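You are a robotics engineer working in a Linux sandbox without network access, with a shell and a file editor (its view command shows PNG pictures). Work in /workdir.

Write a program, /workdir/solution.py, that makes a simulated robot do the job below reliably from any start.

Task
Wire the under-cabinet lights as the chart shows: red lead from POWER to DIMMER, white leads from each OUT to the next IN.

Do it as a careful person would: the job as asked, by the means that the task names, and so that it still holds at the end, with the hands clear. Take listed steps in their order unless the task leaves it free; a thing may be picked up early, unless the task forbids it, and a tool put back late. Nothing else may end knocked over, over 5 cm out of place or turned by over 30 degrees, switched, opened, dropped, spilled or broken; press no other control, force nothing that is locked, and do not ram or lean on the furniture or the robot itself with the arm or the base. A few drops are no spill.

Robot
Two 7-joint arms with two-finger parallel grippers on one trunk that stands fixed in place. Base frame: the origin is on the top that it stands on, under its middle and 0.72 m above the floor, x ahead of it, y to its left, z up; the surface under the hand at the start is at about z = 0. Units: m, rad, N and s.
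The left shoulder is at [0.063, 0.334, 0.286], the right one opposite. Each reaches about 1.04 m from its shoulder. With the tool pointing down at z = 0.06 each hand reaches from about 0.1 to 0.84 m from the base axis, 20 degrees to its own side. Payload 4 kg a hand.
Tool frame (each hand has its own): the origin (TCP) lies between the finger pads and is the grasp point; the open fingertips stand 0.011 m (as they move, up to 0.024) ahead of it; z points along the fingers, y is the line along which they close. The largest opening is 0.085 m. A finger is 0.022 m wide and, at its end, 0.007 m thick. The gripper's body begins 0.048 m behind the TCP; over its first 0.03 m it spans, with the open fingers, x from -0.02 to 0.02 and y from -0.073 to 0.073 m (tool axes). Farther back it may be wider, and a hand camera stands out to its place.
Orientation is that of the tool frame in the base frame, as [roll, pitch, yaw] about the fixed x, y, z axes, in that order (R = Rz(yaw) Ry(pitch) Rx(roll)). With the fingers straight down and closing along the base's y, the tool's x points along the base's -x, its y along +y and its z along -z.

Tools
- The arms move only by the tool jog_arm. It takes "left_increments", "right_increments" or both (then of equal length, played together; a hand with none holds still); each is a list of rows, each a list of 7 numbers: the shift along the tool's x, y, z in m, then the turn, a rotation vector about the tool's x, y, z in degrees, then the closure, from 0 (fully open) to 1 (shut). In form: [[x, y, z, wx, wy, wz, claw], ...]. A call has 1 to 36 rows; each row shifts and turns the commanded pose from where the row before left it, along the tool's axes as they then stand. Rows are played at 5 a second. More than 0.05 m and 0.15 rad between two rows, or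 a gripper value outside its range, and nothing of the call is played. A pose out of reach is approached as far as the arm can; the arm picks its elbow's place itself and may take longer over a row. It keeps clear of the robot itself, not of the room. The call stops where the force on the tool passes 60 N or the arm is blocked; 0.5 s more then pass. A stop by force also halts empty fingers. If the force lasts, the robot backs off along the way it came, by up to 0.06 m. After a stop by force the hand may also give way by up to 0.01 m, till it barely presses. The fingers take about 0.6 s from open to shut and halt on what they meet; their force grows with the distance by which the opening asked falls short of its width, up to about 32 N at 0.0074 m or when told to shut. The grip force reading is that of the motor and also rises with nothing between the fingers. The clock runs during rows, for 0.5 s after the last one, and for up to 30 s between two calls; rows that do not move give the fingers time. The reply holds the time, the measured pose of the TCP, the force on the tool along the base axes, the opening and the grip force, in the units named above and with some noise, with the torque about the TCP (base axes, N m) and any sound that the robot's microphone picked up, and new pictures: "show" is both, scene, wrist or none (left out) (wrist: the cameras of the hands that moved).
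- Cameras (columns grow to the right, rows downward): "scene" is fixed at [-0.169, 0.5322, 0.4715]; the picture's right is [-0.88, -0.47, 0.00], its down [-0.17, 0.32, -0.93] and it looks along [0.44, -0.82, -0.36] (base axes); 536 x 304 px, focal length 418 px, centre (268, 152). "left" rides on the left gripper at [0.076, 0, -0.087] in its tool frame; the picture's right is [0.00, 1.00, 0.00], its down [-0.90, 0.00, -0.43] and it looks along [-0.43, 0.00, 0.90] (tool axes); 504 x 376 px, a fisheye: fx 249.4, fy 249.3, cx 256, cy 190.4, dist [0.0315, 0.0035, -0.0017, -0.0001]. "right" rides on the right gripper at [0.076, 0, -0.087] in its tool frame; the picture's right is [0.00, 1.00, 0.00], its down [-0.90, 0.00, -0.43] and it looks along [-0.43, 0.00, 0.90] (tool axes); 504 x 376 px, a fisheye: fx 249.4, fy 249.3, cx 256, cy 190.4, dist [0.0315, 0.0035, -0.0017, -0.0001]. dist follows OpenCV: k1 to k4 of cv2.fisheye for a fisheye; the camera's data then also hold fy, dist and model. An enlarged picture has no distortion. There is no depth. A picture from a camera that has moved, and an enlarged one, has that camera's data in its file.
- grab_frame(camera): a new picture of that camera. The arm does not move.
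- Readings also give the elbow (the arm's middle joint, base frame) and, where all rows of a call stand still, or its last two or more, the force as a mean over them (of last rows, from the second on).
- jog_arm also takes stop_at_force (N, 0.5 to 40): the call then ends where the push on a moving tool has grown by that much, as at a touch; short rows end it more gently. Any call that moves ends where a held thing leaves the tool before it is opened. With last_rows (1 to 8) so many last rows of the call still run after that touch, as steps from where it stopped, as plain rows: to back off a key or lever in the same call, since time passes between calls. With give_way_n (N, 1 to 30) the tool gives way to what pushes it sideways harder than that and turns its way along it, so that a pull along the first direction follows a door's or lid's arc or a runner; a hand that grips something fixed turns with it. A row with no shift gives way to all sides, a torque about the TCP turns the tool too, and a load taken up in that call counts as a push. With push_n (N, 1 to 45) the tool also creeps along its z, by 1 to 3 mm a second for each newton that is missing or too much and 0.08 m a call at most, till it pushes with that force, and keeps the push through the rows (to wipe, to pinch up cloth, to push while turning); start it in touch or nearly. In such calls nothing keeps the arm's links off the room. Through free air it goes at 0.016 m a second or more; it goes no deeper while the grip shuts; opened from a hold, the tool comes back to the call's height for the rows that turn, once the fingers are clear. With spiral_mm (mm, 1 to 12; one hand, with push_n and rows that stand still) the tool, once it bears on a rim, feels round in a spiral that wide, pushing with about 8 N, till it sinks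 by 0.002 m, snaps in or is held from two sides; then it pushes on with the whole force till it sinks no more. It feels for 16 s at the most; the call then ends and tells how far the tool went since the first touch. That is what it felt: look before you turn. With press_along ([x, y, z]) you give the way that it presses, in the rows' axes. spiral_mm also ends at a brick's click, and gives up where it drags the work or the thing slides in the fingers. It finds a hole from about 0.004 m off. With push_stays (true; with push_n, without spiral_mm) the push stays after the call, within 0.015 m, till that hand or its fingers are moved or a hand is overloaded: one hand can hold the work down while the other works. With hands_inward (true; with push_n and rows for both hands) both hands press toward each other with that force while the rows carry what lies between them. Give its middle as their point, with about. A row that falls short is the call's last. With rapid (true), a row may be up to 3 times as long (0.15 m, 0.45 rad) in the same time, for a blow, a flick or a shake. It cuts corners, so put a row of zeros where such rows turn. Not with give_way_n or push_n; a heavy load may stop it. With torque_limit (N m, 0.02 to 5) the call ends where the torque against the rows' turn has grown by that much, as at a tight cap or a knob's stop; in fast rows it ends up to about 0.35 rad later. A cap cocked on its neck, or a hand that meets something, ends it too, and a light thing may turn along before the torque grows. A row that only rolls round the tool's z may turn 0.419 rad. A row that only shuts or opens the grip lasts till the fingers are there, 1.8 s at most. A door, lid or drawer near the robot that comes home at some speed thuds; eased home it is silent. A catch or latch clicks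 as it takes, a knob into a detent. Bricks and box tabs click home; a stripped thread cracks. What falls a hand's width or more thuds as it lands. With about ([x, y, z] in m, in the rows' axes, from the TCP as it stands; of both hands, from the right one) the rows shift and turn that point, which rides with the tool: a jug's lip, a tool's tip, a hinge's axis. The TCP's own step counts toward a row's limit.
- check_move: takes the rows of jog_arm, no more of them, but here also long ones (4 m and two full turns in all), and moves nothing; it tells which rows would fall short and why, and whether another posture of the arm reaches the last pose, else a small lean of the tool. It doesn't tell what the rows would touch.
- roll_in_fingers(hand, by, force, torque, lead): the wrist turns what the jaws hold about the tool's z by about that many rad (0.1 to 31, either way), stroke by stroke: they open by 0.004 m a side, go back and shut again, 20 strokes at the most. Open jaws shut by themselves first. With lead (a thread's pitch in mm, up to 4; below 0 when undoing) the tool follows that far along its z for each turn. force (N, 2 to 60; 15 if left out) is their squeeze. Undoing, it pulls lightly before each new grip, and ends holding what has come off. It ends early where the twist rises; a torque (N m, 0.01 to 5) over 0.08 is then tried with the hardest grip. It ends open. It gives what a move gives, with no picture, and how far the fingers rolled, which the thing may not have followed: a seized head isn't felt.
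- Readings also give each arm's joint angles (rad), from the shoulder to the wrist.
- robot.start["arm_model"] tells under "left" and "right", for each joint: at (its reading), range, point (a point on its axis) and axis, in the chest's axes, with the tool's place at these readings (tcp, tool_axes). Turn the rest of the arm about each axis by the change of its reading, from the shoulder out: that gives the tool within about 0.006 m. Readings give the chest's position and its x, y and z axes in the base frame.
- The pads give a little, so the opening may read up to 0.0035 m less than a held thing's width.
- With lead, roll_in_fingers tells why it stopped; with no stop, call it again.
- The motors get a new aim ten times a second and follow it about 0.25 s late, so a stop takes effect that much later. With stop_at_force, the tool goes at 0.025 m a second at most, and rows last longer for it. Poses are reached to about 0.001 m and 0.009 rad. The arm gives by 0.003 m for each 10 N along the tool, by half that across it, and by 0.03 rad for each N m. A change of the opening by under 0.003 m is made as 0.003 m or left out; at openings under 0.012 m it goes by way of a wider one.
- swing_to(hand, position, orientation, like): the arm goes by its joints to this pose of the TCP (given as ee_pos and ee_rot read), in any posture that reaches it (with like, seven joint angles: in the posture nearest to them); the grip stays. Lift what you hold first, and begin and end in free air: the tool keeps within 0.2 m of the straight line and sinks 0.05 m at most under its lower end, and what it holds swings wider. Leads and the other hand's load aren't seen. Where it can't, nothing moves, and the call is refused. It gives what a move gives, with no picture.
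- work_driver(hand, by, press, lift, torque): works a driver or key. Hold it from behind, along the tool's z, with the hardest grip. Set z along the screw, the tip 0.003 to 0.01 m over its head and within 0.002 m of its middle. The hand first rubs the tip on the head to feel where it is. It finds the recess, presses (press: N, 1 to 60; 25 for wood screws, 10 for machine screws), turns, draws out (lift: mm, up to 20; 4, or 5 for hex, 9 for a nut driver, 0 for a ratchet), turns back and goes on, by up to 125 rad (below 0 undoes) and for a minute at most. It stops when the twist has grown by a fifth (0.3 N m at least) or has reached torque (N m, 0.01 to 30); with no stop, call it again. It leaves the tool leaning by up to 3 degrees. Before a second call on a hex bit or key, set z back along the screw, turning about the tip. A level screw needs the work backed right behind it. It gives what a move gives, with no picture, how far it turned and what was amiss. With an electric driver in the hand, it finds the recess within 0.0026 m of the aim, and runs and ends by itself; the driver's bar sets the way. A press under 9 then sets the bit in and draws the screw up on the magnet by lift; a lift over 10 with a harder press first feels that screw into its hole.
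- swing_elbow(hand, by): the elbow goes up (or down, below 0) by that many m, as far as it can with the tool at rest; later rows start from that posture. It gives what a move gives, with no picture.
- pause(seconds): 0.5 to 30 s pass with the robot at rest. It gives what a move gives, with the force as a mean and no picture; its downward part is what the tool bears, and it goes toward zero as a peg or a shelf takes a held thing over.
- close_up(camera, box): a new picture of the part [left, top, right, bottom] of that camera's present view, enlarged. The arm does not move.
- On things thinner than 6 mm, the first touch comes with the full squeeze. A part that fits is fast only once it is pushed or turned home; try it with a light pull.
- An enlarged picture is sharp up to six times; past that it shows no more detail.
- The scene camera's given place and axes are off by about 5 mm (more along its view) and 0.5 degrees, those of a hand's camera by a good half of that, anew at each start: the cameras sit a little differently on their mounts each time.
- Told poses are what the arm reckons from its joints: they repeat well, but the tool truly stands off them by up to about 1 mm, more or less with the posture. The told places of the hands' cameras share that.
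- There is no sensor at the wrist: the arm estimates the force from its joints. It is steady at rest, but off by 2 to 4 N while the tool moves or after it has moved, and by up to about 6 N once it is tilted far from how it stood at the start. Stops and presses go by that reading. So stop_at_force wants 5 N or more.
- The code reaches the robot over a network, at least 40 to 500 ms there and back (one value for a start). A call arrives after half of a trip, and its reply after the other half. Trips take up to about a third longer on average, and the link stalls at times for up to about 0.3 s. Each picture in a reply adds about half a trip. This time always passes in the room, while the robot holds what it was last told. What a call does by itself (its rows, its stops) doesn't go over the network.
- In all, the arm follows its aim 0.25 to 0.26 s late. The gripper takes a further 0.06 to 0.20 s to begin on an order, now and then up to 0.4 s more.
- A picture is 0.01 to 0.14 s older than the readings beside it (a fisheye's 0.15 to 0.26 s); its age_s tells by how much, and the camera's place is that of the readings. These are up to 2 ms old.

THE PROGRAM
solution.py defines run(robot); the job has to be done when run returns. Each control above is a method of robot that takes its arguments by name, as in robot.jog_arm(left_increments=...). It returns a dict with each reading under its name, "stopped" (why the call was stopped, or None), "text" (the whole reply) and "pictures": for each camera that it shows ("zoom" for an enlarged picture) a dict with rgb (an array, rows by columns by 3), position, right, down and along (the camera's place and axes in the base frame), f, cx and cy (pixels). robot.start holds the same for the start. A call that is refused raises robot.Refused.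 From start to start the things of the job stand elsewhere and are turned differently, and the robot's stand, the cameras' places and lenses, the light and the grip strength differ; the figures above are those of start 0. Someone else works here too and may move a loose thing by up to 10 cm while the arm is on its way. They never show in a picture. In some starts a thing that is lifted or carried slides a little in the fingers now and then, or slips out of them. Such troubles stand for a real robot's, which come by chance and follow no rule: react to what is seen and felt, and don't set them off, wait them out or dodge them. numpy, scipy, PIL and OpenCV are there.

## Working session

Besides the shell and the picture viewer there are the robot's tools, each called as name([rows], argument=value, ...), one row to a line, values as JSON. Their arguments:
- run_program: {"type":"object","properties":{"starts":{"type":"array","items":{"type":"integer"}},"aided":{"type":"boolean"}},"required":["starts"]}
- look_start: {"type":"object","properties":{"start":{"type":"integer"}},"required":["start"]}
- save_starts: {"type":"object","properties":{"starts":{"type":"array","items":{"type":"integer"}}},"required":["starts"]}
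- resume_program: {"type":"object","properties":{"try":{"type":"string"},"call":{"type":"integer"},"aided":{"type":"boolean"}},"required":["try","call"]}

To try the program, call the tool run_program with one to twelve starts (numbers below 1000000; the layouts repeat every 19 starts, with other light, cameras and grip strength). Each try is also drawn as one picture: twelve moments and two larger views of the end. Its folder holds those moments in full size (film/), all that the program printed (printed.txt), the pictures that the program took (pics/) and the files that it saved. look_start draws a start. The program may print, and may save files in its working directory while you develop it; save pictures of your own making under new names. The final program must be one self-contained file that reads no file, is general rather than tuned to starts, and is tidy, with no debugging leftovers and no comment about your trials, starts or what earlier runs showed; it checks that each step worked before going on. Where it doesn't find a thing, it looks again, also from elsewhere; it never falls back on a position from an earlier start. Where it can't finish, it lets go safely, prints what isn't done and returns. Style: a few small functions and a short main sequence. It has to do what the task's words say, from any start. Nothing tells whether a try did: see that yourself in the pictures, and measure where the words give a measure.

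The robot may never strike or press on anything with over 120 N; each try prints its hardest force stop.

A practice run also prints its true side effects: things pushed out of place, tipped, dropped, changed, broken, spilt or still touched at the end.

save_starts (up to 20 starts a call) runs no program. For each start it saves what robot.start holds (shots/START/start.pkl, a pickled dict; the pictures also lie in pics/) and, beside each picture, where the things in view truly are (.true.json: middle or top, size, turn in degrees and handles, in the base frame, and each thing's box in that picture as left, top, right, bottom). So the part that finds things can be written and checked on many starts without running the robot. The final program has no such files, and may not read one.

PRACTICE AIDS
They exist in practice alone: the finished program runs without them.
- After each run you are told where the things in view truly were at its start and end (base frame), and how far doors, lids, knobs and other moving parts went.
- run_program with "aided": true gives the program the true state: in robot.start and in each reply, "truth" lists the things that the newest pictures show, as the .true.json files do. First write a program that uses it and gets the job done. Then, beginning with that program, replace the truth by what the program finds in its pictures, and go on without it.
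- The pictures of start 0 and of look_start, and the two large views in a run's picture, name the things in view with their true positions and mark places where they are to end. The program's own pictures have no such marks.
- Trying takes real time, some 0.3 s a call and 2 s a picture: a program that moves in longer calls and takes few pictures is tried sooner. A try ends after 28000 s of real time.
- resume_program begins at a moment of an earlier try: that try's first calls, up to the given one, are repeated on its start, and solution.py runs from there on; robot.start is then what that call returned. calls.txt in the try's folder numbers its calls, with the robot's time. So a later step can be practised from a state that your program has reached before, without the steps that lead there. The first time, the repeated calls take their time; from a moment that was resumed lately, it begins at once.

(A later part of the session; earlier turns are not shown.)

```bash
cd /workdir && cat dev/build.sh && wc -l src/*.py && cat src/g_job.py
```

```text
#!/bin/bash
# build.sh [final]
cd /workdir
cat src/*.py > solution.py
if [ "$1" != final ]; then cat dev/traced.py dev/trace.py >> solution.py; [ -n "$1" ] && cat "$1" >> solution.py; fi
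python -c "compile(open('/workdir/solution.py').read(),'s','exec')" && wc -l solution.py
   72 src/a_head.py
   28 src/b_model.py
  243 src/c_view.py
  163 src/d_body.py
  287 src/e_plan.py
  240 src/f_robot.py
  579 src/g_job.py
 1612 total


# ---------------------------------------------------------------- finding things

STRIDE = 0.006
MIDDLE = (0.135, 0.18)
PLACES = [MIDDLE, (0.3, 0.18), (-0.05, 0.18), (0.135, -0.1), MIDDLE, (-0.15, -0.15), (0.42, -0.15)]


def survey(worker):
    """Find the rail, looking round with both hands from above their start."""
    for hand in HANDS:
        tool = worker.tool(hand)
        worker.jog(hand, [shifted(tool, (0, 0, max(0.38 - tool[2, 3], 0)))], 0.03)
    views, starts = [], {hand: worker.joints(hand) for hand in HANDS}
    for k, (nod, turn) in enumerate(((0, 0), (0.4, 0), (0.2, 0.8), (0.2, 1.6), (0, 2.4))):
        for hand in HANDS:
            if k:
                posture = starts[hand] + (0, 0, 0, 0, 0, nod, -np.sign(starts[hand][6]) * turn)
                worker.swing(hand, np.clip(posture, LOWEST, HIGHEST))
            views.append(worker.picture(hand))
        rail = find_rail(views) if k else None
        if rail is not None:
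            worker.room = Room(rail, {hand: worker.joints(hand) for hand in HANDS})
            return
    raise Setback("the rail with the lights is not to be seen")


def in_sight(room, view, point):
    """Whether a point is on the open bench, with nothing known between it and the camera."""
    sight = point + np.arange(0, 0.25, 0.008)[:, None] * unit(view.eye - point)
    seated = [rod_distance(sight, *apply(seat(room.rail, socket), [(PLUG_FRONT, 0, 0), (PLUG_TAIL, 0, 0)]), 0.008)
              for socket in room.plugged]
    on_bench = box_distance(apply(inverse(room.rail), point)[:2], *BENCH) == 0
    return on_bench and np.min([room.distance(sight, room.working), *seated]) > 0.003


def loose_plugs(room, view, colour, middle, reach):
    return [(score, plug) for score, plug in spot_plugs(view, colour, room.rail, middle, reach)
            if score > 0.62 and in_sight(room, view, plug[:3, 3])]


def look_over(worker, colour, place):
    """Look down on a place of the bench: find the chart if it shows, and return the loose plugs of a colour."""
    room = worker.room
    distance = 0.46 if place == MIDDLE else 0.38
    view = worker.look(apply(room.rail, (*place, 0)), distance, facings=(0, np.pi), weight=2.0)
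    score, chart = find_chart([view], room.rail)
    if score > 0.7:
        room.chart = chart
    return loose_plugs(room, view, colour, apply(room.rail, (0.135, 0.08, 0)), (0.64, 0.42))


def look_round(worker, colour, spot):
    """The loose plugs of a colour round the spot where a lead was let go, seen from three sides."""
    plugs = []
    for facing in (0, 2, -2):
        view = worker.look(spot * (1, 1, 0), 0.34, facings=[facing], weight=2.0)
        plugs += [(score - length((plug[:3, 3] - spot)[:2]), plug)
                  for score, plug in loose_plugs(worker.room, view, colour, spot, (CABLE, CABLE))]
    return plugs


def may_trail(room, socket, plug):
    """Whether a loose plug may belong to the lead that was laid out from a socket: before the rail, and in reach."""
    in_reach = length(apply(plug, (PLUG_TAIL, 0, 0)) - anchor_of(room.rail, socket)) < CABLE + 0.02
    return in_reach and (inverse(room.rail) @ plug)[1, 3] < 0


def look_for_tail(worker, colour, socket, attempt):
    """(score, pose) of what may be the loose plug of the lead that is in a socket."""
    room = worker.room
    anchor = anchor_of(room.rail, socket)
    out = -0.15 * room.rail[:3, 1] if worker.stray is None else worker.stray - anchor
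    middle = (anchor + (0.9, 0.9, 0.5)[attempt % 3] * out) * (1, 1, 0)
    view = worker.look(middle, 0.3, facings=[attempt * np.pi / 2] if attempt else ())
    plugs = [(score, plug, length((plug[:3, 3] - anchor - out)[:2]))
             for score, plug in loose_plugs(room, view, colour, anchor, (0.3, 0.3))]
    return [(score - 2 * off, plug) for score, plug, off in plugs if off < 0.025 or may_trail(room, socket, plug)]


def measure_plug(worker, hand, colour, expected):
    """The exact pose of the plug that should lie under the hand, from two enlarged pictures side by side."""
    wide = worker.picture(hand)
    spots = [plug for _, plug in spot_plugs(wide, colour, worker.room.rail, expected[:3, 3], (0.07, 0.07))
             if length((plug - expected)[:2, 3]) < 0.025 and abs(heading(inverse(expected) @ plug)) < 0.6]
    if not spots:
        raise Setback("the plug is no longer where it was seen")
    views = [worker.enlarged(hand, spots[0][:3, 3], 0.035, wide.table)]
    beside = np.array([wide.tool @ pose((0, y, z)) for z in (0, -0.02) for y in (0.045, -0.045, 0.03, -0.03)])
    worker.jog(hand, [beside[np.argmax(np.minimum(worker.spare(hand, beside), 0.005))]])
    worker.call("pause", seconds=0.5)
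    views.append(worker.enlarged(hand, spots[0][:3, 3], 0.035, wide.table))
    worker.reach(hand, [wide.tool])
    plug = fit_plug(views, colour, spots[0])
    if plug is None:
        raise Setback("what lies there is not a plug")
    return plug


def is_seated(view, colour, home):
    """Whether the view shows a plug that is home, rather than one that stands out of its socket or none."""
    inside, outside = (max(fit_outline([view], colour, PLUG_PARTS, home @ pose((-gap, 0, 0), (roll, 0, 0)),
                                       (0.001, 0.001, 0.0003, 0.2, 0.01, 0.03), (0.003, 0.002, 0.001), 0.0012)[2]
                           for roll in (0, 0.4, 0.8, -0.4)) for gap in (0, 0.007))
    return inside > max(0.38, outside - 0.12)


def doubtful_seats(worker, colour, sockets):
    """Those of the sockets that show no plug that is home, neither at a first look nor from another side."""
    room, facings = worker.room, ()
    for _ in range(2):
        homes = {socket: seat(room.rail, socket) for socket in sockets}
        wide = worker.look(np.mean([home[:3, 3] for home in homes.values()], axis=0), 0.22, facings=facings)
        sockets = [socket for socket, home in homes.items()
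                   if not is_seated(worker.enlarged(room.working, home[:3, 3], 0.035, wide.table), colour, home)]
        if not sockets:
            break
        facings = [heading(wide.camera) - heading(room.rail) + turn for turn in (1.6, -1.6)]
    return sockets


def cable_image(room, view, colour):
    """An image that is 0 on thin lines of a colour, about 0.5 on modules, plugs and patches of it, and 1 elsewhere."""
    level = np.log(cv2.GaussianBlur(view.edges[colour], None, 0.9) + 25)
    disc = cv2.getStructuringElement(cv2.MORPH_ELLIPSE, (11, 11))
    line = np.tanh(cv2.morphologyEx(level, cv2.MORPH_TOPHAT, disc) / 0.25)
    solids = [apply(seat(room.rail, socket), PLUG_PARTS[0][0] * 1.3) for socket in room.plugged]
    solids += [apply(room.rail, corners(*box)) for box in MODULES if colour == "white"]
    for solid in solids:
        hull = cv2.convexHull(np.round(view.project(solid)).astype(np.int32))
        cv2.polylines(cv2.fillConvexPoly(line, hull, 0), [hull], True, 0, 5)
    return (1 - np.sqrt(view.tint[colour]) * (0.5 + 0.5 * line)).astype(np.float32)


def cable_misfit(room, views, colour):
    """A measure for points: 0 where all views show a cable, 0.5 where none can tell, 1 where none shows one."""
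    images = [cable_image(room, view, colour) for view in views]

    def misfit(points):
        seen = [view.shows(points) & ~behind_robot(view.eye, points) for view in views]
        return np.where(seen, [view.sample(image, points[None])[0] for view, image in zip(views, images)], 0.5).mean(0)

    return misfit


def overlap(points, lines):
    """From 0 to 1, how far each point runs into its line, as far as that can be told from above."""
    apart = length((lines - points[..., None, :]) * (1, 1, 0.35)).min(-1, initial=1)
    return np.clip(2 - apart / 0.003, 0, 1)


def feel_along(room, misfit, socket):
    """A beam search in space along the cable of the plug in a socket; yields lines and their costs at each stride."""
    rng = np.random.default_rng(0)
    lines, ahead, costs = anchor_of(room.rail, socket)[None, None], -room.rail[None, :3, 1], np.zeros(1)
    for _ in range(round(CABLE / STRIDE)):
        parent = np.repeat(np.arange(len(lines)), 20000 // len(lines))
        turned = unit(ahead[parent] + rng.normal(size=(len(parent), 3)) * rng.uniform(0.1, 0.5, (len(parent), 1)))
        points = lines[parent, -1] + STRIDE * turned
        inside = (room.fixture_distance(points) <= 0) | (hull_distance(points) < -0.004) | (points[:, 2] < 0.001)
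        bend = length(turned - ahead[parent]) ** 2
        total = costs[parent] + misfit(points) + 0.3 * bend * (1 + bend) + 2 * inside
        total += overlap(points, lines[parent, :-1])
        order = np.argsort(total)
        cells = np.round(points[order] / 0.003) @ (1, 2e3, 4e6)
        best = order[np.sort(np.unique(cells, return_index=True)[1])[:700]]
        lines, ahead, costs = np.hstack([lines[parent[best]], points[best, None]]), turned[best], total[best]
        yield lines, costs


def follow_cable(room, misfit, sockets):
    """Points along the cable of a lead that is in one socket, or in two, where the searches from both have to meet."""
    beams = [list(feel_along(room, misfit, socket)) for socket in sockets]
    if len(beams) == 1:
        return beams[0][-1][0][0]
    joined = []
    for (out, out_costs), (back, back_costs) in zip(beams[0], beams[1][::-1]):
        apart = cdist(out[:, -1], back[:, -2]) + cdist(out[:, -2], back[:, -1])
        total = out_costs[:, None] + back_costs + 200 * apart
        i, j = np.unravel_index(total.argmin(), total.shape)
        twice = overlap(out[i, :-2], back[j, :-2]).sum()
        joined.append((total[i, j] + twice, np.vstack([out[i, :-1], back[j, -2::-1]])))
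    return min(joined, key=lambda line: line[0])[1]


def trace_lead(worker, colour, sockets):
    """Look from four places at a lead that is in one or two sockets; returns points along it, and the doubt of each."""
    room = worker.room
    out, distance = (0.05, 0.24) if len(sockets) > 1 else (0.09, 0.33)
    middle = apply(room.rail, (np.mean([SOCKETS[socket] for socket in sockets]), -out, SOCKET_HEIGHT))
    views = [worker.look(middle, distance, facings=(np.pi, np.pi / 2, -np.pi / 2), slant=slant)
             for slant in ((0, 0), (-0.32, 0.38), (-0.64, 0), (-0.32, -0.38))]
    misfit = cable_misfit(room, views, colour)
    line = follow_cable(room, misfit, sockets)
    return line, ndimage.uniform_filter1d(misfit(line), 5)


def ends_at(line, plug):
    """Whether a traced cable runs into a plug's tail."""
    tail = apply(plug, [(PLUG_TAIL, 0, 0), (PLUG_TAIL - 0.012, 0, 0)])
    return cdist(tail[:, :2], line[-9:, :2]).min(1).mean() < 0.01


# ---------------------------------------------------------------- handling a plug


def best_plan(worker, planner, plugs):
    """The cheapest plan for one of the (score, pose) pairs; what has failed before counts against a plan."""
    rated = [(6 * (1 - score) + 0.7 * worker.tries_near(plug[:3, 3]), plug) for score, plug in plugs]
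    plans = planner(rated) if rated else []
    plans.sort(key=lambda plan: plan.cost + 0.5 * worker.missed.count((plan.hand, plan.grip, plan.socket)))
    for plan in plans[:10]:
        if plan.tether is None or worker.find_route(plan.hand, plan.pick[-1], plan.put, HOLD, plan.tether):
            return plan
    raise Setback("no plug is to be seen that a hand can take to its socket")


def line_up(worker, planner, plugs, colour):
    """Bring a hand over a plug, and plan anew until the plug lies as the plan has it."""
    for _ in range(3):
        plan = best_plan(worker, planner, plugs)
        worker.calibrate(plan.hand)
        worker.tried.append(plan.plug[:3, 3])
        if not goes_through(worker.move, plan.hand, plan.pick[:1]):
            worker.missed.append((plan.hand, plan.grip, plan.socket))
            continue
        if worker.opening[plan.hand] != OPEN:
            worker.fingers(plan.hand, OPEN)
        planned, plan.plug = plan.plug, measure_plug(worker, plan.hand, colour, plan.plug)
        change = unpose(inverse(planned) @ plan.plug)
        room_to_grip = worker.spare(plan.hand, pick_way(plan.plug, GRIP_POSES[plan.grip]), 0.008).min()
        if length(change[:3]) < 0.015 and length(change[3:]) < 0.3 and room_to_grip > 0:
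            return plan
        plugs = [(1, plan.plug)]
    raise Setback("the plug does not lie so that it can be taken")


def take(worker, plan):
    """Grip the plan's plug and lift it clear of the bench; returns the tool's pose in the plug's frame."""
    hand = plan.hand
    _, near, around, lifted = pick_way(plan.plug, GRIP_POSES[plan.grip])
    worker.reach(hand, [near, around @ pose((0, 0, -0.016))])
    if not worker.creep(hand, around):
        raise Setback("the fingers do not get round the plug")
    worker.fingers(hand, 0)
    grip = inverse(plan.plug) @ worker.tool(hand)
    grip[1, 3] = 0
    check_hold(worker, hand)
    worker.jog(hand, [lifted])
    return grip


def holds_plug(worker, hand):
    """Whether the fingers are as far apart as a plug is wide, across its faces or across its edges."""
    return 0.0105 < worker.width(hand) < 0.015 or 0.0174 < worker.width(hand) < 0.019


def check_hold(worker, hand):
    if not holds_plug(worker, hand):
        raise Setback(f"the fingers are {worker.width(hand)} m apart, so they hold no plug")


def carry_lead(worker, plan):
    """Lift a whole lead by its plug, carry it hanging, and lay it out before the socket."""
    hand, room, grip = plan.hand, worker.room, GRIP_POSES[plan.grip]

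    def hanging(tools):
        plugs = tools @ inverse(grip)
        lead = (plugs @ (-0.07, 0, 0, 1))[:, None, :3] - np.linspace((0, 0, 0.05), (0, 0, 0.24), 5)
        return np.minimum(plugs[:, 2, 3] - CARRY_HEIGHT + 0.04, room.distance(lead, hand).min(1) - 0.015)

    level, tilts = flat_pose(0, 0, 0, heading(plan.plug)), np.linspace(-0.6, 0.6, 5)
    tops = np.array([pose(apply(plan.plug, (-back, 0, 0)) * (1, 1, 0) + (0, 0, CARRY_HEIGHT), (x, y, 0)) @ level @ grip
                     for back in (0.03, 0.1) for x in tilts for y in tilts])
    worker.move(hand, [posture for _, posture in worker.ranked(hand, tops, 30 * np.maximum(-hanging(tops), 0))])
    check_hold(worker, hand)
    worker.move(hand, plan.lay[:1], hanging)
    check_hold(worker, hand)
    worker.stray = (worker.tool(hand) @ inverse(grip))[:3, 3] - 0.04 * room.rail[:3, 1]
    for posture in (*plan.lay[1:], plan.put):
        worker.swing(hand, posture)


def press(worker, plan, grip, home, wary=True):
    """Push the held plug on step by step until it snaps in; a wary push returns False if it stands fast on the rim.

    The arm gives under the push, so each step also turns back what the plug has tilted, and the last ones ease off.
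    """
    def nudge(change, count):
        return worker.rows(plan.hand, [unpose(inverse(grip) @ pose(*np.split(change / count, 2)) @ grip)] * count)

    start, asked, moved, firm = worker.tool(plan.hand) @ inverse(grip), np.zeros(6), np.zeros(6), []
    for k in range(16):
        last = "snap" in worker.heard
        count = 1 if last else 2 if k else 6
        change = np.r_[0.0015 * count, 0, 0, -moved[3:]]
        stopped = nudge(change, count)
        plug = worker.tool(plan.hand) @ inverse(grip)
        asked, moved = asked + change, unpose(inverse(start) @ plug)
        push = -home[:3, 0] @ worker.force(plan.hand)
        if push > 5:
            firm.append((moved[0], push))
        gone, grown = np.ptp(firm or [(0, 0)], axis=0)
        on_rim = wary and gone < 0.0004 and grown > 7
        if stopped or last or on_rim or push > 38 or (inverse(home) @ plug)[0, 3] > 0.003:
            break
    if not stopped:
        nudge(np.r_[moved[0], np.zeros(5)] - asked, 4)
    plan.snapped |= "snap" in worker.heard
    return plan.snapped or not on_rim


def come_before(worker, hand, grip, above, before):
    """Lower the held plug before its socket; returns the grip, corrected if the pin came down on the module."""
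    for _ in range(3):
        worker.reach(hand, [above @ grip])
        if worker.creep(hand, before @ grip):
            worker.jog(hand, [before @ grip])
            return grip
        grip = pose((-0.0015, 0, 0)) @ grip
    raise Setback("something is in the way before the socket")


def plug_in(worker, plan, grip):
    """Bring the held plug to its socket and press it in; where the pin meets the rim, feel for the hole."""
    hand = plan.hand
    _, above, before, home = socket_ways(worker.room.rail, plan.socket)[plan.approach]
    check_hold(worker, hand)
    grip = come_before(worker, hand, grip, above, before)
    worker.heard = ""
    if not press(worker, plan, grip, home):
        worker.rows(hand, np.zeros((3, 6)), push_n=9, spiral_mm=5, press_along=grip[0, :3].tolist())
        felt = home.copy()
        felt[:3, 3] = apply(worker.tool(hand) @ inverse(grip), (PLUG_FRONT + PIN, 0, 0))
        worker.jog(hand, [felt @ pose((-PLUG_FRONT - PIN, 0, 0)) @ grip])
        if not press(worker, plan, grip, home):
            worker.jog(hand, [before @ grip], 0.003)
            raise Setback("the pin did not find its hole")
    worker.room.plugged.add(plan.socket)
    worker.plans[plan.socket] = plan


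def let_go(worker, hand):
    """Open the fingers a little and draw them back."""
    worker.fingers(hand, AJAR)
    worker.jog(hand, [worker.tool(hand) @ pose((0, 0, -0.07))])


def press_again(worker, plan):
    """Feel for the plug in the plan's socket, which may stand out of it; grip it anew and press it home."""
    hand, grip = plan.hand, GRIP_POSES[plan.grip]
    _, above, _, home = socket_ways(worker.room.rail, plan.socket)[plan.approach]
    worker.move(hand, [plan.put])
    try:
        worker.fingers(hand, AJAR)
        come_before(worker, hand, grip, above, home @ pose((-PIN, 0, 0)))
        worker.fingers(hand, 0)
        if not holds_plug(worker, hand):
            worker.room.plugged.remove(plan.socket)
            worker.stray = apply(home, (-0.08, 0, 0))
            raise Setback("a plug has come out again")
        worker.heard = ""
        press(worker, plan, pose((-0.005, 0, 0)) @ grip, home, wary=False)
    finally:
        let_go(worker, hand)
    if not plan.snapped:
        raise Setback("the plug does not snap in")


def give_back(worker, plan):
    """Bring a plug that is still held down: before the socket if its lead lies there, else back to its place."""
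    hand, grip = plan.hand, GRIP_POSES[plan.grip]
    hover, _, before, _ = socket_ways(worker.room.rail, plan.socket)[plan.approach] @ grip
    if worker.holds(hand) and length(worker.tool(hand)[:3, 3] - before[:3, 3]) < 0.08:
        if plan.tether is None:
            worker.creep(hand, before)
            return
        worker.jog(hand, [shifted(worker.tool(hand), (0, 0, 0.03)), hover])
    if worker.holds(hand):
        if worker.tool(hand)[2, 3] > 0.06:
            worker.move(hand, plan.pick[-1:], plan.tether)
        worker.creep(hand, shifted(plan.plug, (0, 0, 0.003)) @ grip)


# ---------------------------------------------------------------- handling a cable


def best_drag(worker, line, costs, targets, turns):
    """The hand, first posture and tool poses for bringing the cheapest of a cable's points to its target."""
    along = unit(np.gradient(line, axis=0))
    costs = costs + np.abs(along[:, 2]) + [worker.tries_near(point) for point in line]
    least, best = np.inf, None
    for k, hand in itertools.product(np.argsort(costs), HANDS):
        if costs[k] + 1 < least:
            cost, posture, way = drag_plan(worker.room, hand, line[k], along[k], targets[k], turns[k])
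            if costs[k] + cost < least:
                least, point, best = costs[k] + cost, line[k], (hand, posture, way)
    if best is None:
        raise Setback("no hand can get at the cable")
    worker.tried.append(point)
    return best


def drag(worker, hand, posture, way):
    """Pinch a cable, draw it along a way, and let it go."""
    worker.move(hand, [posture])
    worker.fingers(hand, AJAR)
    worker.reach(hand, [way[1] @ pose((0, 0, -0.03))])
    worker.creep(hand, way[1])
    worker.fingers(hand, 0)
    if not worker.holds(hand):
        let_go(worker, hand)
        raise Setback("the fingers missed the cable")
    worker.jog(hand, way[2:], 0.01, stop_at_force=8)
    worker.fingers(hand, AJAR)
    eased = shifted(worker.tool(hand), 0.008 * unit((way[1] - way[-1])[:3, 3] * (1, 1, 0)))
    worker.jog(hand, [eased, eased @ pose((0, 0, -0.05))], 0.01, stop_at_force=8)


def lay_anew(worker, colour, socket):
    """Draw the lead that is in a socket out over the bench, so that its loose plug lies in the open."""
    room = worker.room
    line, doubt = trace_lead(worker, colour, [socket])
    plugs = np.array([laid_plug(room, socket, angle) for angle in LAYS])
    blocked = room.robot_distance(np.linspace(line[-4], plugs[:, :3, 3], 12)[3:], room.working).min(0) < 0.02
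    plug = plugs[np.argmin(lay_costs(room, socket, room.plugged) + 5 * blocked + worker.rng.random(len(LAYS)))]
    rest = STRIDE * np.arange(len(line))[::-1]
    targets = apply(plug, rest[:, None] * (-1, 0, 0) + (-0.01, 0, 0.003))
    costs = np.where((rest > 0.015) & (rest < 0.15), 20 * rest + 3 * doubt, np.inf)
    drag(worker, *best_drag(worker, line, costs, targets, np.zeros(len(line))))
    worker.stray = plug[:3, 3]


def fold_away(worker, line, doubt):
    """Fold a wired lead's loop back over the rail, rather by the leg that is nearer to the robot.

    Where only the cable next to a plug can be got at, that leg is bent aside instead, which draws the loop after it.
    """
    room = worker.room
    if room.robot_distance(line, room.working).argmin() > len(line) / 2:
        line, doubt = line[::-1], doubt[::-1]
    along = STRIDE * np.arange(len(line))
    ends = apply(inverse(room.rail), line[[0, -1]])
    leg, tails = np.minimum(along, along[::-1]), ends[(along > along[::-1]).astype(int)]
    outward, up = np.sign(tails[:, 0] - ends[:, 0].mean()), np.minimum(0.3 * leg, 0.028)
    back = np.sqrt(np.maximum((leg - 0.024) ** 2 - up ** 2, 0))
    over = back[:, None] * unit(ends.mean(0) + (0, 0.077, 0) - tails) + np.outer(up, (0, 0, 1))
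    aside = np.column_stack([outward * (leg - 0.009), np.full(len(leg), -0.006), up - 0.015])
    short = leg < 0.057
    targets = apply(room.rail, tails + np.where(short[:, None], aside, over))
    costs = 30 * np.maximum(along - CABLE / 2, 0) + 0.17 / (leg + 0.001) + 3 * doubt
    drag(worker, *best_drag(worker, line, np.where(leg > 0.028, costs, np.inf), targets, 1.6 * outward * short))


# ---------------------------------------------------------------- the job

ATTEMPTS = (11, 8, 4)  # for a lead's first plug, for its second, and for finishing it


def carry_out(worker, plan):
    """Take the plan's plug, carry it to its socket and plug it in; the hand is free afterwards in any case."""
    try:
        grip = take(worker, plan)
        if plan.tether is None:
            carry_lead(worker, plan)
        else:
            worker.move(plan.hand, [plan.put], plan.tether)
        plug_in(worker, plan, grip)
    except Setback:
        worker.missed.append((plan.hand, plan.grip, plan.socket))
        goes_through(give_back, worker, plan)
        worker.stray = (worker.tool(plan.hand) @ inverse(GRIP_POSES[plan.grip]))[:3, 3]
        worker.littered |= plan.tether is None and apply(inverse(worker.room.rail), worker.stray)[1] < 0.09
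        raise
    finally:
        let_go(worker, plan.hand)
    if not plan.snapped:
        press_again(worker, plan)


def check_seats(worker, colour, sockets):
    """Make sure that the plugs in these sockets are home; one that does not look so or never snapped is pressed."""
    doubtful = doubtful_seats(worker, colour, sockets)
    for socket in sockets:
        if socket in doubtful or not worker.plans[socket].snapped:
            press_again(worker, worker.plans[socket])


def plug_first(worker, colour, sockets, attempt):
    """Find a loose lead and put one of its plugs into one of two sockets."""
    room = worker.room
    stray, worker.stray = worker.stray, None
    plugs = [] if stray is None else look_round(worker, colour, stray)
    plugs = plugs or look_over(worker, colour, PLACES[attempt % len(PLACES)])
    half_done = [a for _, *pair in WIRING for a, b in (pair, pair[::-1]) if a in room.plugged and b not in room.plugged]
    plugs = [(score, plug) for score, plug in plugs if not any(may_trail(room, socket, plug) for socket in half_done)]
    carry_out(worker, line_up(worker, lambda rated: first_plans(room, rated, sockets), plugs, colour))


def plug_second(worker, colour, sockets, attempt):
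    """Find the loose end of the lead that is in one of two sockets and put it into the other."""
    room = worker.room
    second, first = sorted(sockets, key=room.plugged.__contains__)
    if attempt and attempt % 2 == 0:
        check_seats(worker, colour, [first])
        lay_anew(worker, colour, first)
    plugs = look_for_tail(worker, colour, first, attempt)
    if plugs and worker.littered:
        line, _ = trace_lead(worker, colour, [first])
        plugs = [(score, plug) for score, plug in plugs if ends_at(line, plug)]
    carry_out(worker, line_up(worker, lambda rated: second_plans(room, rated, first, second), plugs, colour))


def finish_lead(worker, colour, sockets):
    """Make sure that both plugs of a wired lead are home and that its loop lies clear of the robot."""
    room = worker.room
    loop = apply(room.rail, (np.mean([SOCKETS[socket] for socket in sockets]), -0.075, 0.02))
    for folds in range(3):
        check_seats(worker, colour, sockets)
        if room.robot_distance(loop, room.working) > 0.1:
            return
        line, doubt = trace_lead(worker, colour, sockets)
        if room.robot_distance(line, room.working).min() > 0.009 and hull_distance(line).min() > 0.0052:
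            return
        if folds < 2:
            fold_away(worker, line, doubt)
    raise Setback("the lead still lies against the robot")


def wire(worker, colour, sockets):
    """Put one lead between two sockets, taking up after each setback where things stand; returns whether it is done."""
    worker.stray, attempts = None, [0, 0, 0]
    while np.less(attempts, ATTEMPTS).all():
        stage = len(worker.room.plugged.intersection(sockets))
        if stage == 2 and goes_through(finish_lead, worker, colour, sockets):
            return True
        if stage == 2 or not goes_through((plug_first, plug_second)[stage], worker, colour, sockets, attempts[stage]):
            attempts[stage] += 1
            if attempts[stage] % 2 == 0:
                goes_through(worker.park)
    return False


def goes_through(step, *arguments):
    try:
        step(*arguments)
    except Setback as setback:
        print("setback:", setback)
        return False
    return True


def prepare(worker):
    """Find the rail and the chart, and work out how each socket can be reached."""
    if worker.room is None:
        survey(worker)
    room = worker.room
    for hand in HANDS:
        room.working = hand
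        worker.park()
    look_over(worker, "red", MIDDLE)
    if not sum(goes_through(worker.calibrate, hand) for hand in sorted(HANDS, key=room.working.__ne__)):
        raise Setback("the rail's place could not be measured")
    room.puts = {(hand, socket): rate_puts(room, hand, socket) for hand in HANDS for socket in SOCKETS}
    room.lays = {a: rate_lays(room, a, b) for _, *pair in WIRING for a, b in (pair, pair[::-1])}


def run(robot):
    worker, done = Worker(robot), []
    if any(goes_through(prepare, worker) for _ in range(3)):
        room = worker.room
        leads = [lead for lead in wiring_order(room) if np.isfinite(lead_cost(room, lead[1:], set()))]
        for _ in ("work", "inspection"):
            done = [lead for lead in leads if wire(worker, lead[0], lead[1:])]
        any(goes_through(worker.park) for _ in range(3))
    for lead in WIRING:
        if lead not in done:
            print("not done: the {} lead from {} to {}".format(*lead))
```

```bash
cd /workdir && cat src/a_head.py src/b_model.py src/c_view.py
```

```text
"""Wire the under-cabinet lights: red lead POWER -> DIMMER, white leads from each OUT to the next IN.

Poses are 4 x 4 matrices in the base frame.
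Rail frame: origin on the table under the middle of the dimmer's front, x toward light 3, y into the sockets.
Plug frame: origin in the middle of its body, x toward the pin, z up when it lies flat.
Chart frame: origin in the middle of its front foot, x along the foot, y toward its back.
"""
import itertools
from dataclasses import dataclass

import cv2
import numpy as np
from scipy import ndimage
from scipy.optimize import least_squares
from scipy.spatial.distance import cdist
from scipy.spatial.transform import Rotation

HANDS = ("left", "right")

# ---------------------------------------------------------------- geometry


def pose(position=(0, 0, 0), turn=(0, 0, 0)):
    """A pose from a position and a rotation vector."""
    out = np.eye(4)
    out[:3, :3] = Rotation.from_rotvec(turn).as_matrix()
    out[:3, 3] = position
    return out


def flat_pose(x, y, z, yaw):
    return pose((x, y, z), (0, 0, yaw))


def unpose(t):
    """The position and rotation vector of a pose, as six numbers."""
    return np.r_[t[:3, 3], Rotation.from_matrix(t[:3, :3]).as_rotvec()]


def inverse(t):
    return np.linalg.inv(t)


def apply(t, points):
    return np.asarray(points, float) @ t[:3, :3].T + t[:3, 3]


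def heading(t):
    return np.arctan2(t[..., 1, 0], t[..., 0, 0])


def wrap(angle):
    return (angle + np.pi) % (2 * np.pi) - np.pi


def length(v):
    return np.sqrt(np.einsum("...i,...i", v, v))


def unit(v):
    return v / np.maximum(length(v), 1e-12)[..., None]


def corners(low, high):
    return np.array(list(itertools.product(*zip(low, high))), float)


def rounded(low, high, radius):
    """A convex part: a box with rounded edges, as inner corners and a radius."""
    return corners(np.add(low, radius), np.subtract(high, radius)), radius


# ---------------------------------------------------------------- the things of the job

PITCH = 0.135
MODULES = [((k * PITCH - 0.044, 0, 0.012), (k * PITCH + 0.044, 0.08, 0.038)) for k in range(4)]
MODULE_PARTS = [rounded(low, high, 0.002) for low, high in MODULES]
RAIL_BOXES = MODULES + [((-0.198, 0, 0.012), (-0.086, 0.062, 0.042)), ((-0.223, 0, 0), (0.493, 0.086, 0.012)),
                        ((0.1, 0.018, 0.03), (0.44, 0.078, 0.044))]
BENCH = ((-0.51, -0.335), (0.79, 0.545))  # in the frame of the rail that is screwed to it; the wall is at its back
CHART_WIDTH, CHART_LEAN, CHART_DEPTH, CHART_HEIGHT = 0.42, 0.143, 0.193, 0.265

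SOCKET_HEIGHT = 0.0254
SOCKETS = {"POWER OUT": -0.113, "DIMMER IN": -0.027, "DIMMER OUT": 0.027, "1 IN": 0.108, "1 OUT": 0.162,
           "2 IN": 0.243, "2 OUT": 0.297, "3 IN": 0.378}
WIRING = [("red", "POWER OUT", "DIMMER IN"), ("white", "DIMMER OUT", "1 IN"), ("white", "1 OUT", "2 IN"),
          ("white", "2 OUT", "3 IN")]

PLUG_HALF, PLUG_FRONT, PIN, PLUG_TAIL, CABLE = 0.0065, 0.0129, 0.0093, -0.0245, 0.228
PLUG_PARTS = [rounded((-PLUG_FRONT, -PLUG_HALF, -PLUG_HALF), (PLUG_FRONT, PLUG_HALF, PLUG_HALF), 0.0015)]


def seat(rail, socket, roll=0.0):
    """The pose of a plug that is home in a socket, rolled about its pin."""
    return rail @ flat_pose(SOCKETS[socket], -PLUG_FRONT, SOCKET_HEIGHT, np.pi / 2) @ pose(turn=(roll, 0, 0))


def anchor_of(rail, socket):
    """Where the cable leaves the plug that is home in a socket."""
    return apply(seat(rail, socket), (PLUG_TAIL, 0, 0))


# ---------------------------------------------------------------- pictures


class View:
    """A picture, its camera's pose and lens, and the pose and opening of the hand that took it."""

    def __init__(self, picture, tool, width, correction, table=None):
        self.rgb = picture["rgb"].astype(np.float32)
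        told = np.eye(4)
        told[:3] = np.column_stack([picture[key] for key in ("right", "down", "along", "position")])
        self.tool, self.width = tool, width
        self.shift = tool @ correction @ inverse(tool)
        self.camera = self.shift @ told
        self.eye = self.camera[:3, 3]
        self.focal = np.array([picture["f"], picture.get("fy", picture["f"])])
        self.centre = np.array([picture["cx"], picture["cy"]])
        self.fisheye = picture["dist"] if picture.get("model") == "fisheye" else None
        self.table = table_colour(self) if table is None else table
        red, green, blue = np.moveaxis(np.log(self.rgb + 8) - self.table, 2, 0)
        self.tint = {"white": np.clip(np.minimum(blue, 1.5 * green + 0.3) / 0.9, 0, 1),
                     "red": np.clip((red - green) / 0.7, 0, 1) * (red > -0.6)}
        self.edges = {"white": self.rgb[..., 2].copy(),
                      "red": 100 * np.maximum(red - green, 0) * np.minimum(np.exp(red + 0.7), 1)}

    def project(self, points):
        local = (points - self.eye) @ self.camera[:3, :3]
        if self.fisheye is None:
            return local[..., :2] / np.maximum(local[..., 2:], 1e-4) * self.focal + self.centre
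        angle = np.arctan2(length(local[..., :2]), local[..., 2])
        bent = angle * (1 + angle ** 2 * np.polyval(self.fisheye[::-1], angle ** 2))
        return unit(local[..., :2]) * bent[..., None] * self.focal + self.centre

    def sample(self, image, points):
        """The image's values at a 2-D array of points in space."""
        return cv2.remap(image, self.project(points).astype(np.float32), None, cv2.INTER_LINEAR,
                         borderMode=cv2.BORDER_REPLICATE)

    def shows(self, points):
        """Which points lie within the picture and are not behind the camera's own gripper."""
        pixel = self.project(points)
        seen = np.all((pixel > 2) & (pixel < np.subtract(self.rgb.shape[1::-1], 3)), axis=-1)
        if self.fisheye is not None:
            seen &= length(pixel - self.centre) < 262
        eye, local = apply(inverse(self.tool), self.eye), apply(inverse(self.tool), points)
        for x in (-0.012, 0.0, 0.012, 0.021):
            share = (eye[0] - x) / np.maximum(eye[0] - local[..., 0], 1e-6)
            y, z = (eye[k] + share * (local[..., k] - eye[k]) for k in (1, 2))
            out = np.abs(y) - self.width / 2
            tip = finger_tip(self.width)
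            finger = (x < 0.02) & (z < tip + 0.002) & (out > -0.001) & (out < 0.016)
            linkage = (z < tip - 0.034) & (out > -0.003 + 0.9 * (z - tip + 0.04)) & (np.abs(y) < 0.08)
            seen &= ~((share < 1) & (finger | linkage))
        return seen


def finger_tip(width):
    """How far the fingertips stand ahead of the tool's origin at this opening."""
    return 0.024 - 0.013 * (width / 0.085) ** 2


class Grid:
    """Evenly spaced points on a level plane; rows run along the frame's y, columns along its x."""

    def __init__(self, frame, low, high, step, z):
        self.frame, self.low, self.step, self.z = frame, np.array(low), step, z
        columns, rows = np.meshgrid(*(np.arange(int((b - a) / step)) for a, b in zip(low, high)))
        self.points = self.place(np.dstack([columns, rows]))

    def place(self, cells):
        flat = self.low + np.asarray(cells) * self.step
        return apply(self.frame, np.concatenate([flat, np.full_like(flat[..., :1], self.z)], axis=-1))


def table_colour(view):
    """The logarithm of the commonest warm colour under the camera."""
    around = Grid(flat_pose(*view.eye[:2], 0, 0), (-1, -1), (1, 1), 0.03, 0).points
    around = view.eye * (1, 1, 0) + (around - view.eye * (1, 1, 0)) * min(0.4, 1.5 * view.eye[2])
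    seen = view.shows(around)
    logs = np.log((view.sample(view.rgb, around)[seen] if seen.sum() > 50 else view.rgb[::8, ::8].reshape(-1, 3)) + 8)
    near = length(logs[:, None] - logs[None, ::5]) < 0.15
    warm = logs[:, 0] - logs[:, 2] >= np.percentile(logs[:, 0] - logs[:, 2], 60)
    return np.median(logs[near[:, np.argmax(near[warm].sum(0))]], axis=0).astype(np.float32)


def overhead(views, colour, grid):
    """From -1 to 1, whether the views show that colour at the grid's points; 0 where none shows the point."""
    seen = np.array([view.shows(grid.points) for view in views])
    layers = np.array([2 * view.sample(view.tint[colour], grid.points) - 1 for view in views])
    return ((seen * layers).sum(0) / np.maximum(seen.sum(0), 1)).astype(np.float32)


def match_pattern(image, grid, pattern, reach, yaws, count=1):
    """The best (score, level pose) pairs at which pattern(x, y), with weights from -1 to 1, matches an image."""
    cells = int(reach / grid.step)
    x, y = np.meshgrid(*[np.arange(-cells, cells + 1) * grid.step] * 2)
    best, best_yaw = np.full(image.shape, -1.0), np.zeros(image.shape)
    for yaw in yaws:
        weights = pattern(x * np.cos(yaw) + y * np.sin(yaw), y * np.cos(yaw) - x * np.sin(yaw)).astype(np.float32)
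        score = cv2.filter2D(image, -1, weights / np.abs(weights).sum(), borderType=cv2.BORDER_CONSTANT)
        best_yaw[score > best] = yaw
        best = np.maximum(best, score)
    rows, columns = np.nonzero(best == ndimage.maximum_filter(best, int(0.6 * cells) * 2 + 1))
    peaks = sorted(zip(best[rows, columns], rows, columns), reverse=True)[:count]
    return [(score, flat_pose(*grid.place((column, row))[:2], 0, best_yaw[row, column] + heading(grid.frame)))
            for score, row, column in peaks]


def outline(parts, eye, spacing):
    """Points on the silhouette of convex parts as seen from eye, and the outward normals there."""
    points, normals = [], []
    for vertices, radius in parts:
        along = unit(vertices.mean(0) - eye)
        across = np.linalg.svd(along[None])[2][1:]
        flat = (vertices - eye) @ across.T / ((vertices - eye) @ along)[:, None]
        hull = vertices[cv2.convexHull((flat * 1e3).astype(np.float32), returnPoints=False)[:, 0]]
        for a, b in zip(hull, np.roll(hull, -1, axis=0)):
            count = int(length(b - a) / spacing + 0.5)
            normal = unit(np.cross(a - eye, b - a))
            normal *= np.sign(normal @ (a - vertices.mean(0)))
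            points += [a + (b - a) * (k + 0.5) / count + radius * normal for k in range(count)]
            normals += [normal] * count
    return np.reshape(points, (-1, 3)), np.reshape(normals, (-1, 3))


def edge_offsets(view, colour, parts, place, reach, spacing):
    """For each visible point of a thing's silhouette: how it moves with the thing's pose, how far out from it the
    picture falls most steeply, by which share it falls there, and the size of a pixel."""
    local, outward = outline(parts, apply(inverse(place), view.eye), spacing)
    points, normals = apply(place, local), outward @ place[:3, :3].T
    pixel = length(points - view.eye) / view.focal[0]
    offsets = np.arange(-30, 31) * np.maximum(0.5 * pixel, reach / 25)[:, None]
    profile = view.sample(view.edges[colour], points[:, None] + offsets[..., None] * normals[:, None])
    fall = -ndimage.gaussian_filter1d(profile, 1.5, axis=1, order=1)
    share = fall / (ndimage.gaussian_filter1d(profile, 2.5, axis=1) + 20)
    peak = np.argmax(share * (np.abs(offsets) <= np.maximum(reach, 2 * pixel)[:, None]), axis=1)
    window = np.maximum(fall, 0) ** 2 * (np.abs(np.arange(61) - peak[:, None] + 0.5) < 4) + 1e-9
    return np.column_stack([outward, np.cross(local, outward), (window * offsets).sum(1) / window.sum(1),
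                            4 * share[np.arange(len(peak)), peak], pixel])[view.shows(points)]


def fit_outline(views, colour, parts, guess, leeway, reaches, spacing):
    """Move a thing's pose until its silhouettes lie on the edges in the views.

    leeway holds the standard deviations of the guess along and about the thing's own axes.
    Returns the pose, its information matrix and the share of the visible silhouettes that was matched.
    """
    found, prior = guess, np.diag(1 / np.square(leeway))
    information, matched = np.zeros((6, 6)), 0.0
    for reach in reaches:
        edges = np.vstack([edge_offsets(view, colour, parts, found, reach, spacing) for view in views])
        if len(edges) < 8:
            return guess, np.zeros((6, 6)), 0.0
        rows, offset, sharp, noise = edges[:, :6], edges[:, 6], edges[:, 7] > 0.12, 0.5 * edges[:, 8] + 1e-4
        moved, change = unpose(inverse(guess) @ found), np.zeros(6)
        for tolerance in reach * np.array([1, 0.5, 0.3, 0.2, 0.15]):
            miss = (offset - rows @ change) / np.maximum(tolerance, noise)
            weight = sharp / (1 + miss ** 2) ** 2 / noise ** 2 / 4
            information = rows.T * weight @ rows
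            change = np.linalg.solve(information + prior, rows.T * weight @ offset - prior @ moved)
        found = found @ pose(change[:3], change[3:])
        matched = np.mean(sharp & (np.abs(offset - rows @ change) < 2 * noise))
    return found, information, matched


def fit_plug(views, colour, spot):
    """The pose of the plug seen near a spot, which its lead may hold tilted or off the bench; or None."""
    rise = (views[0].eye - spot[:3, 3]) / (views[0].eye[2] - spot[2, 3])
    reaches = (0.004, 0.002, 0.001, 0.001)
    flat = fit_outline(views, colour, PLUG_PARTS, spot, (0.005, 0.005, 0.0003, 0.01, 0.01, 0.2), reaches, 0.0012)
    guesses = [pose((height + 0.003 * roll) * rise) @ spot @ pose(turn=(0, pitch, 0)) @ pose(turn=(roll, 0, 0))
               for height, pitch in ((0, 0), (0.004, 0.4), (0.004, -0.3), (0.014, 0.4), (0.026, 0.4))
               for roll in (0, np.pi / 4)]
    free = max((fit_outline(views, colour, PLUG_PARTS, guess, (0.005, 0.005, 0.005, 0.2, 0.3, 0.2), reaches, 0.0012)
                for guess in guesses), key=lambda fit: fit[2] - 0.15 * abs(fit[0][2, 1]))
    if flat[2] > 0.45 and (flat[2] > free[2] or (abs(free[0][2, 0]) < 0.07 and free[0][2, 3] < PLUG_HALF + 0.0025)):
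        return flat_pose(*flat[0][:2, 3], PLUG_HALF, heading(flat[0]))
    if free[2] > 0.45:
        return flat_pose(*free[0][:3, 3], heading(free[0])) @ pose(turn=(0, -np.arcsin(free[0][2, 0]), 0))
    return None


def rail_pattern(x, y):
    """Four white tops with darker gaps and borders."""
    x = x + 1.5 * PITCH
    index = np.clip(np.round(x / PITCH), 0, 3)
    beside, behind = np.abs(x - index * PITCH), np.abs(y)
    top = (beside < 0.04) & (behind < 0.037)
    gap = (beside > 0.052) & (beside < 0.12) & (behind < 0.037)
    border = (beside < 0.07) & (behind > 0.047) & (behind < 0.057)
    return top * 1.0 - gap * 1.0 - border * 0.5


def bare_share(views, grid):
    """The share of a grid's points at which the views show the table's warm colour."""
    logs = np.vstack([np.log(v.sample(v.rgb, grid.points)[v.shows(grid.points)] + 8) - v.table for v in views])
    return np.mean(logs[:, 0] - logs[:, 2] > -0.3) if len(logs) > 100 else 0.4


def find_rail(views):
    """The rail's rough pose, or None; the black power supply marks its first end."""
    grid = Grid(np.eye(4), (-0.3, -0.9), (1.2, 0.9), 0.006, 0.038)
    (score, middle), = match_pattern(overhead(views, "white", grid), grid, rail_pattern, 0.33,
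                                     np.radians(np.arange(0, 180, 2)))
    choices = [middle @ flat_pose(0, 0, 0, yaw) @ pose((-1.5 * PITCH, -0.04, 0)) for yaw in (0, np.pi)]
    bare = [bare_share(views, Grid(rail, (-0.19, 0.012), (-0.08, 0.072), 0.004, 0.012)) for rail in choices]
    return choices[int(np.argmin(bare))] if score > 0.55 and min(bare) < min(0.15, max(bare) - 0.12) else None


def chart_pattern(x, y):
    """The chart's front foot: white behind it, table before it and past its ends."""
    along = np.abs(x) - CHART_WIDTH / 2
    sheet = (along < 0) & (y > 0.002) & (y < 0.014)
    before = (along < 0.04) & (y < -0.002) & (y > -0.014)
    past = (along > 0.006) & (along < 0.04) & (y >= -0.002) & (y < 0.01)
    return sheet * 1.0 - before - past


def find_chart(views, rail):
    """The score and pose of the best place for the chart on the bench behind the rail."""
    grid = Grid(rail, (-0.45, 0.1), (0.75, 0.5), 0.003, 0)
    return match_pattern(overhead(views, "white", grid), grid, chart_pattern, 0.255,
                         np.radians(np.arange(-30, 31)))[0]


def plug_pattern(x, y):
    """A plug's body and tail, with bare table beside them and past the pin."""
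    y = np.abs(y)
    body = (np.abs(x) < 0.011) & (y < 0.0055)
    tail = (x < -0.013) & (x > -0.03) & (y < 0.002)
    beside = (np.abs(x) < 0.012) & (y > 0.0105) & (y < 0.0135)
    shoulders = (np.abs(x) > 0.018) & (np.abs(x) < 0.025) & (y > 0.006) & (y < 0.01)
    ahead = (x > 0.026) & (x < 0.033) & (y < 0.006)
    return body + 1.5 * tail - 1.0 * beside - shoulders - ahead


def spot_plugs(view, colour, rail, middle, reach):
    """(score, rough pose) of what looks like a plug lying on the bench near a point."""
    grid = Grid(flat_pose(*middle[:2], 0, heading(rail)), -np.array(reach), reach, 0.001, PLUG_HALF)
    found = match_pattern(overhead([view], colour, grid), grid, plug_pattern, 0.035,
                          np.radians(np.arange(0, 360, 7.5)), 12)
    return [(score, plug @ pose((0, 0, PLUG_HALF))) for score, plug in found if score > 0.45]
```

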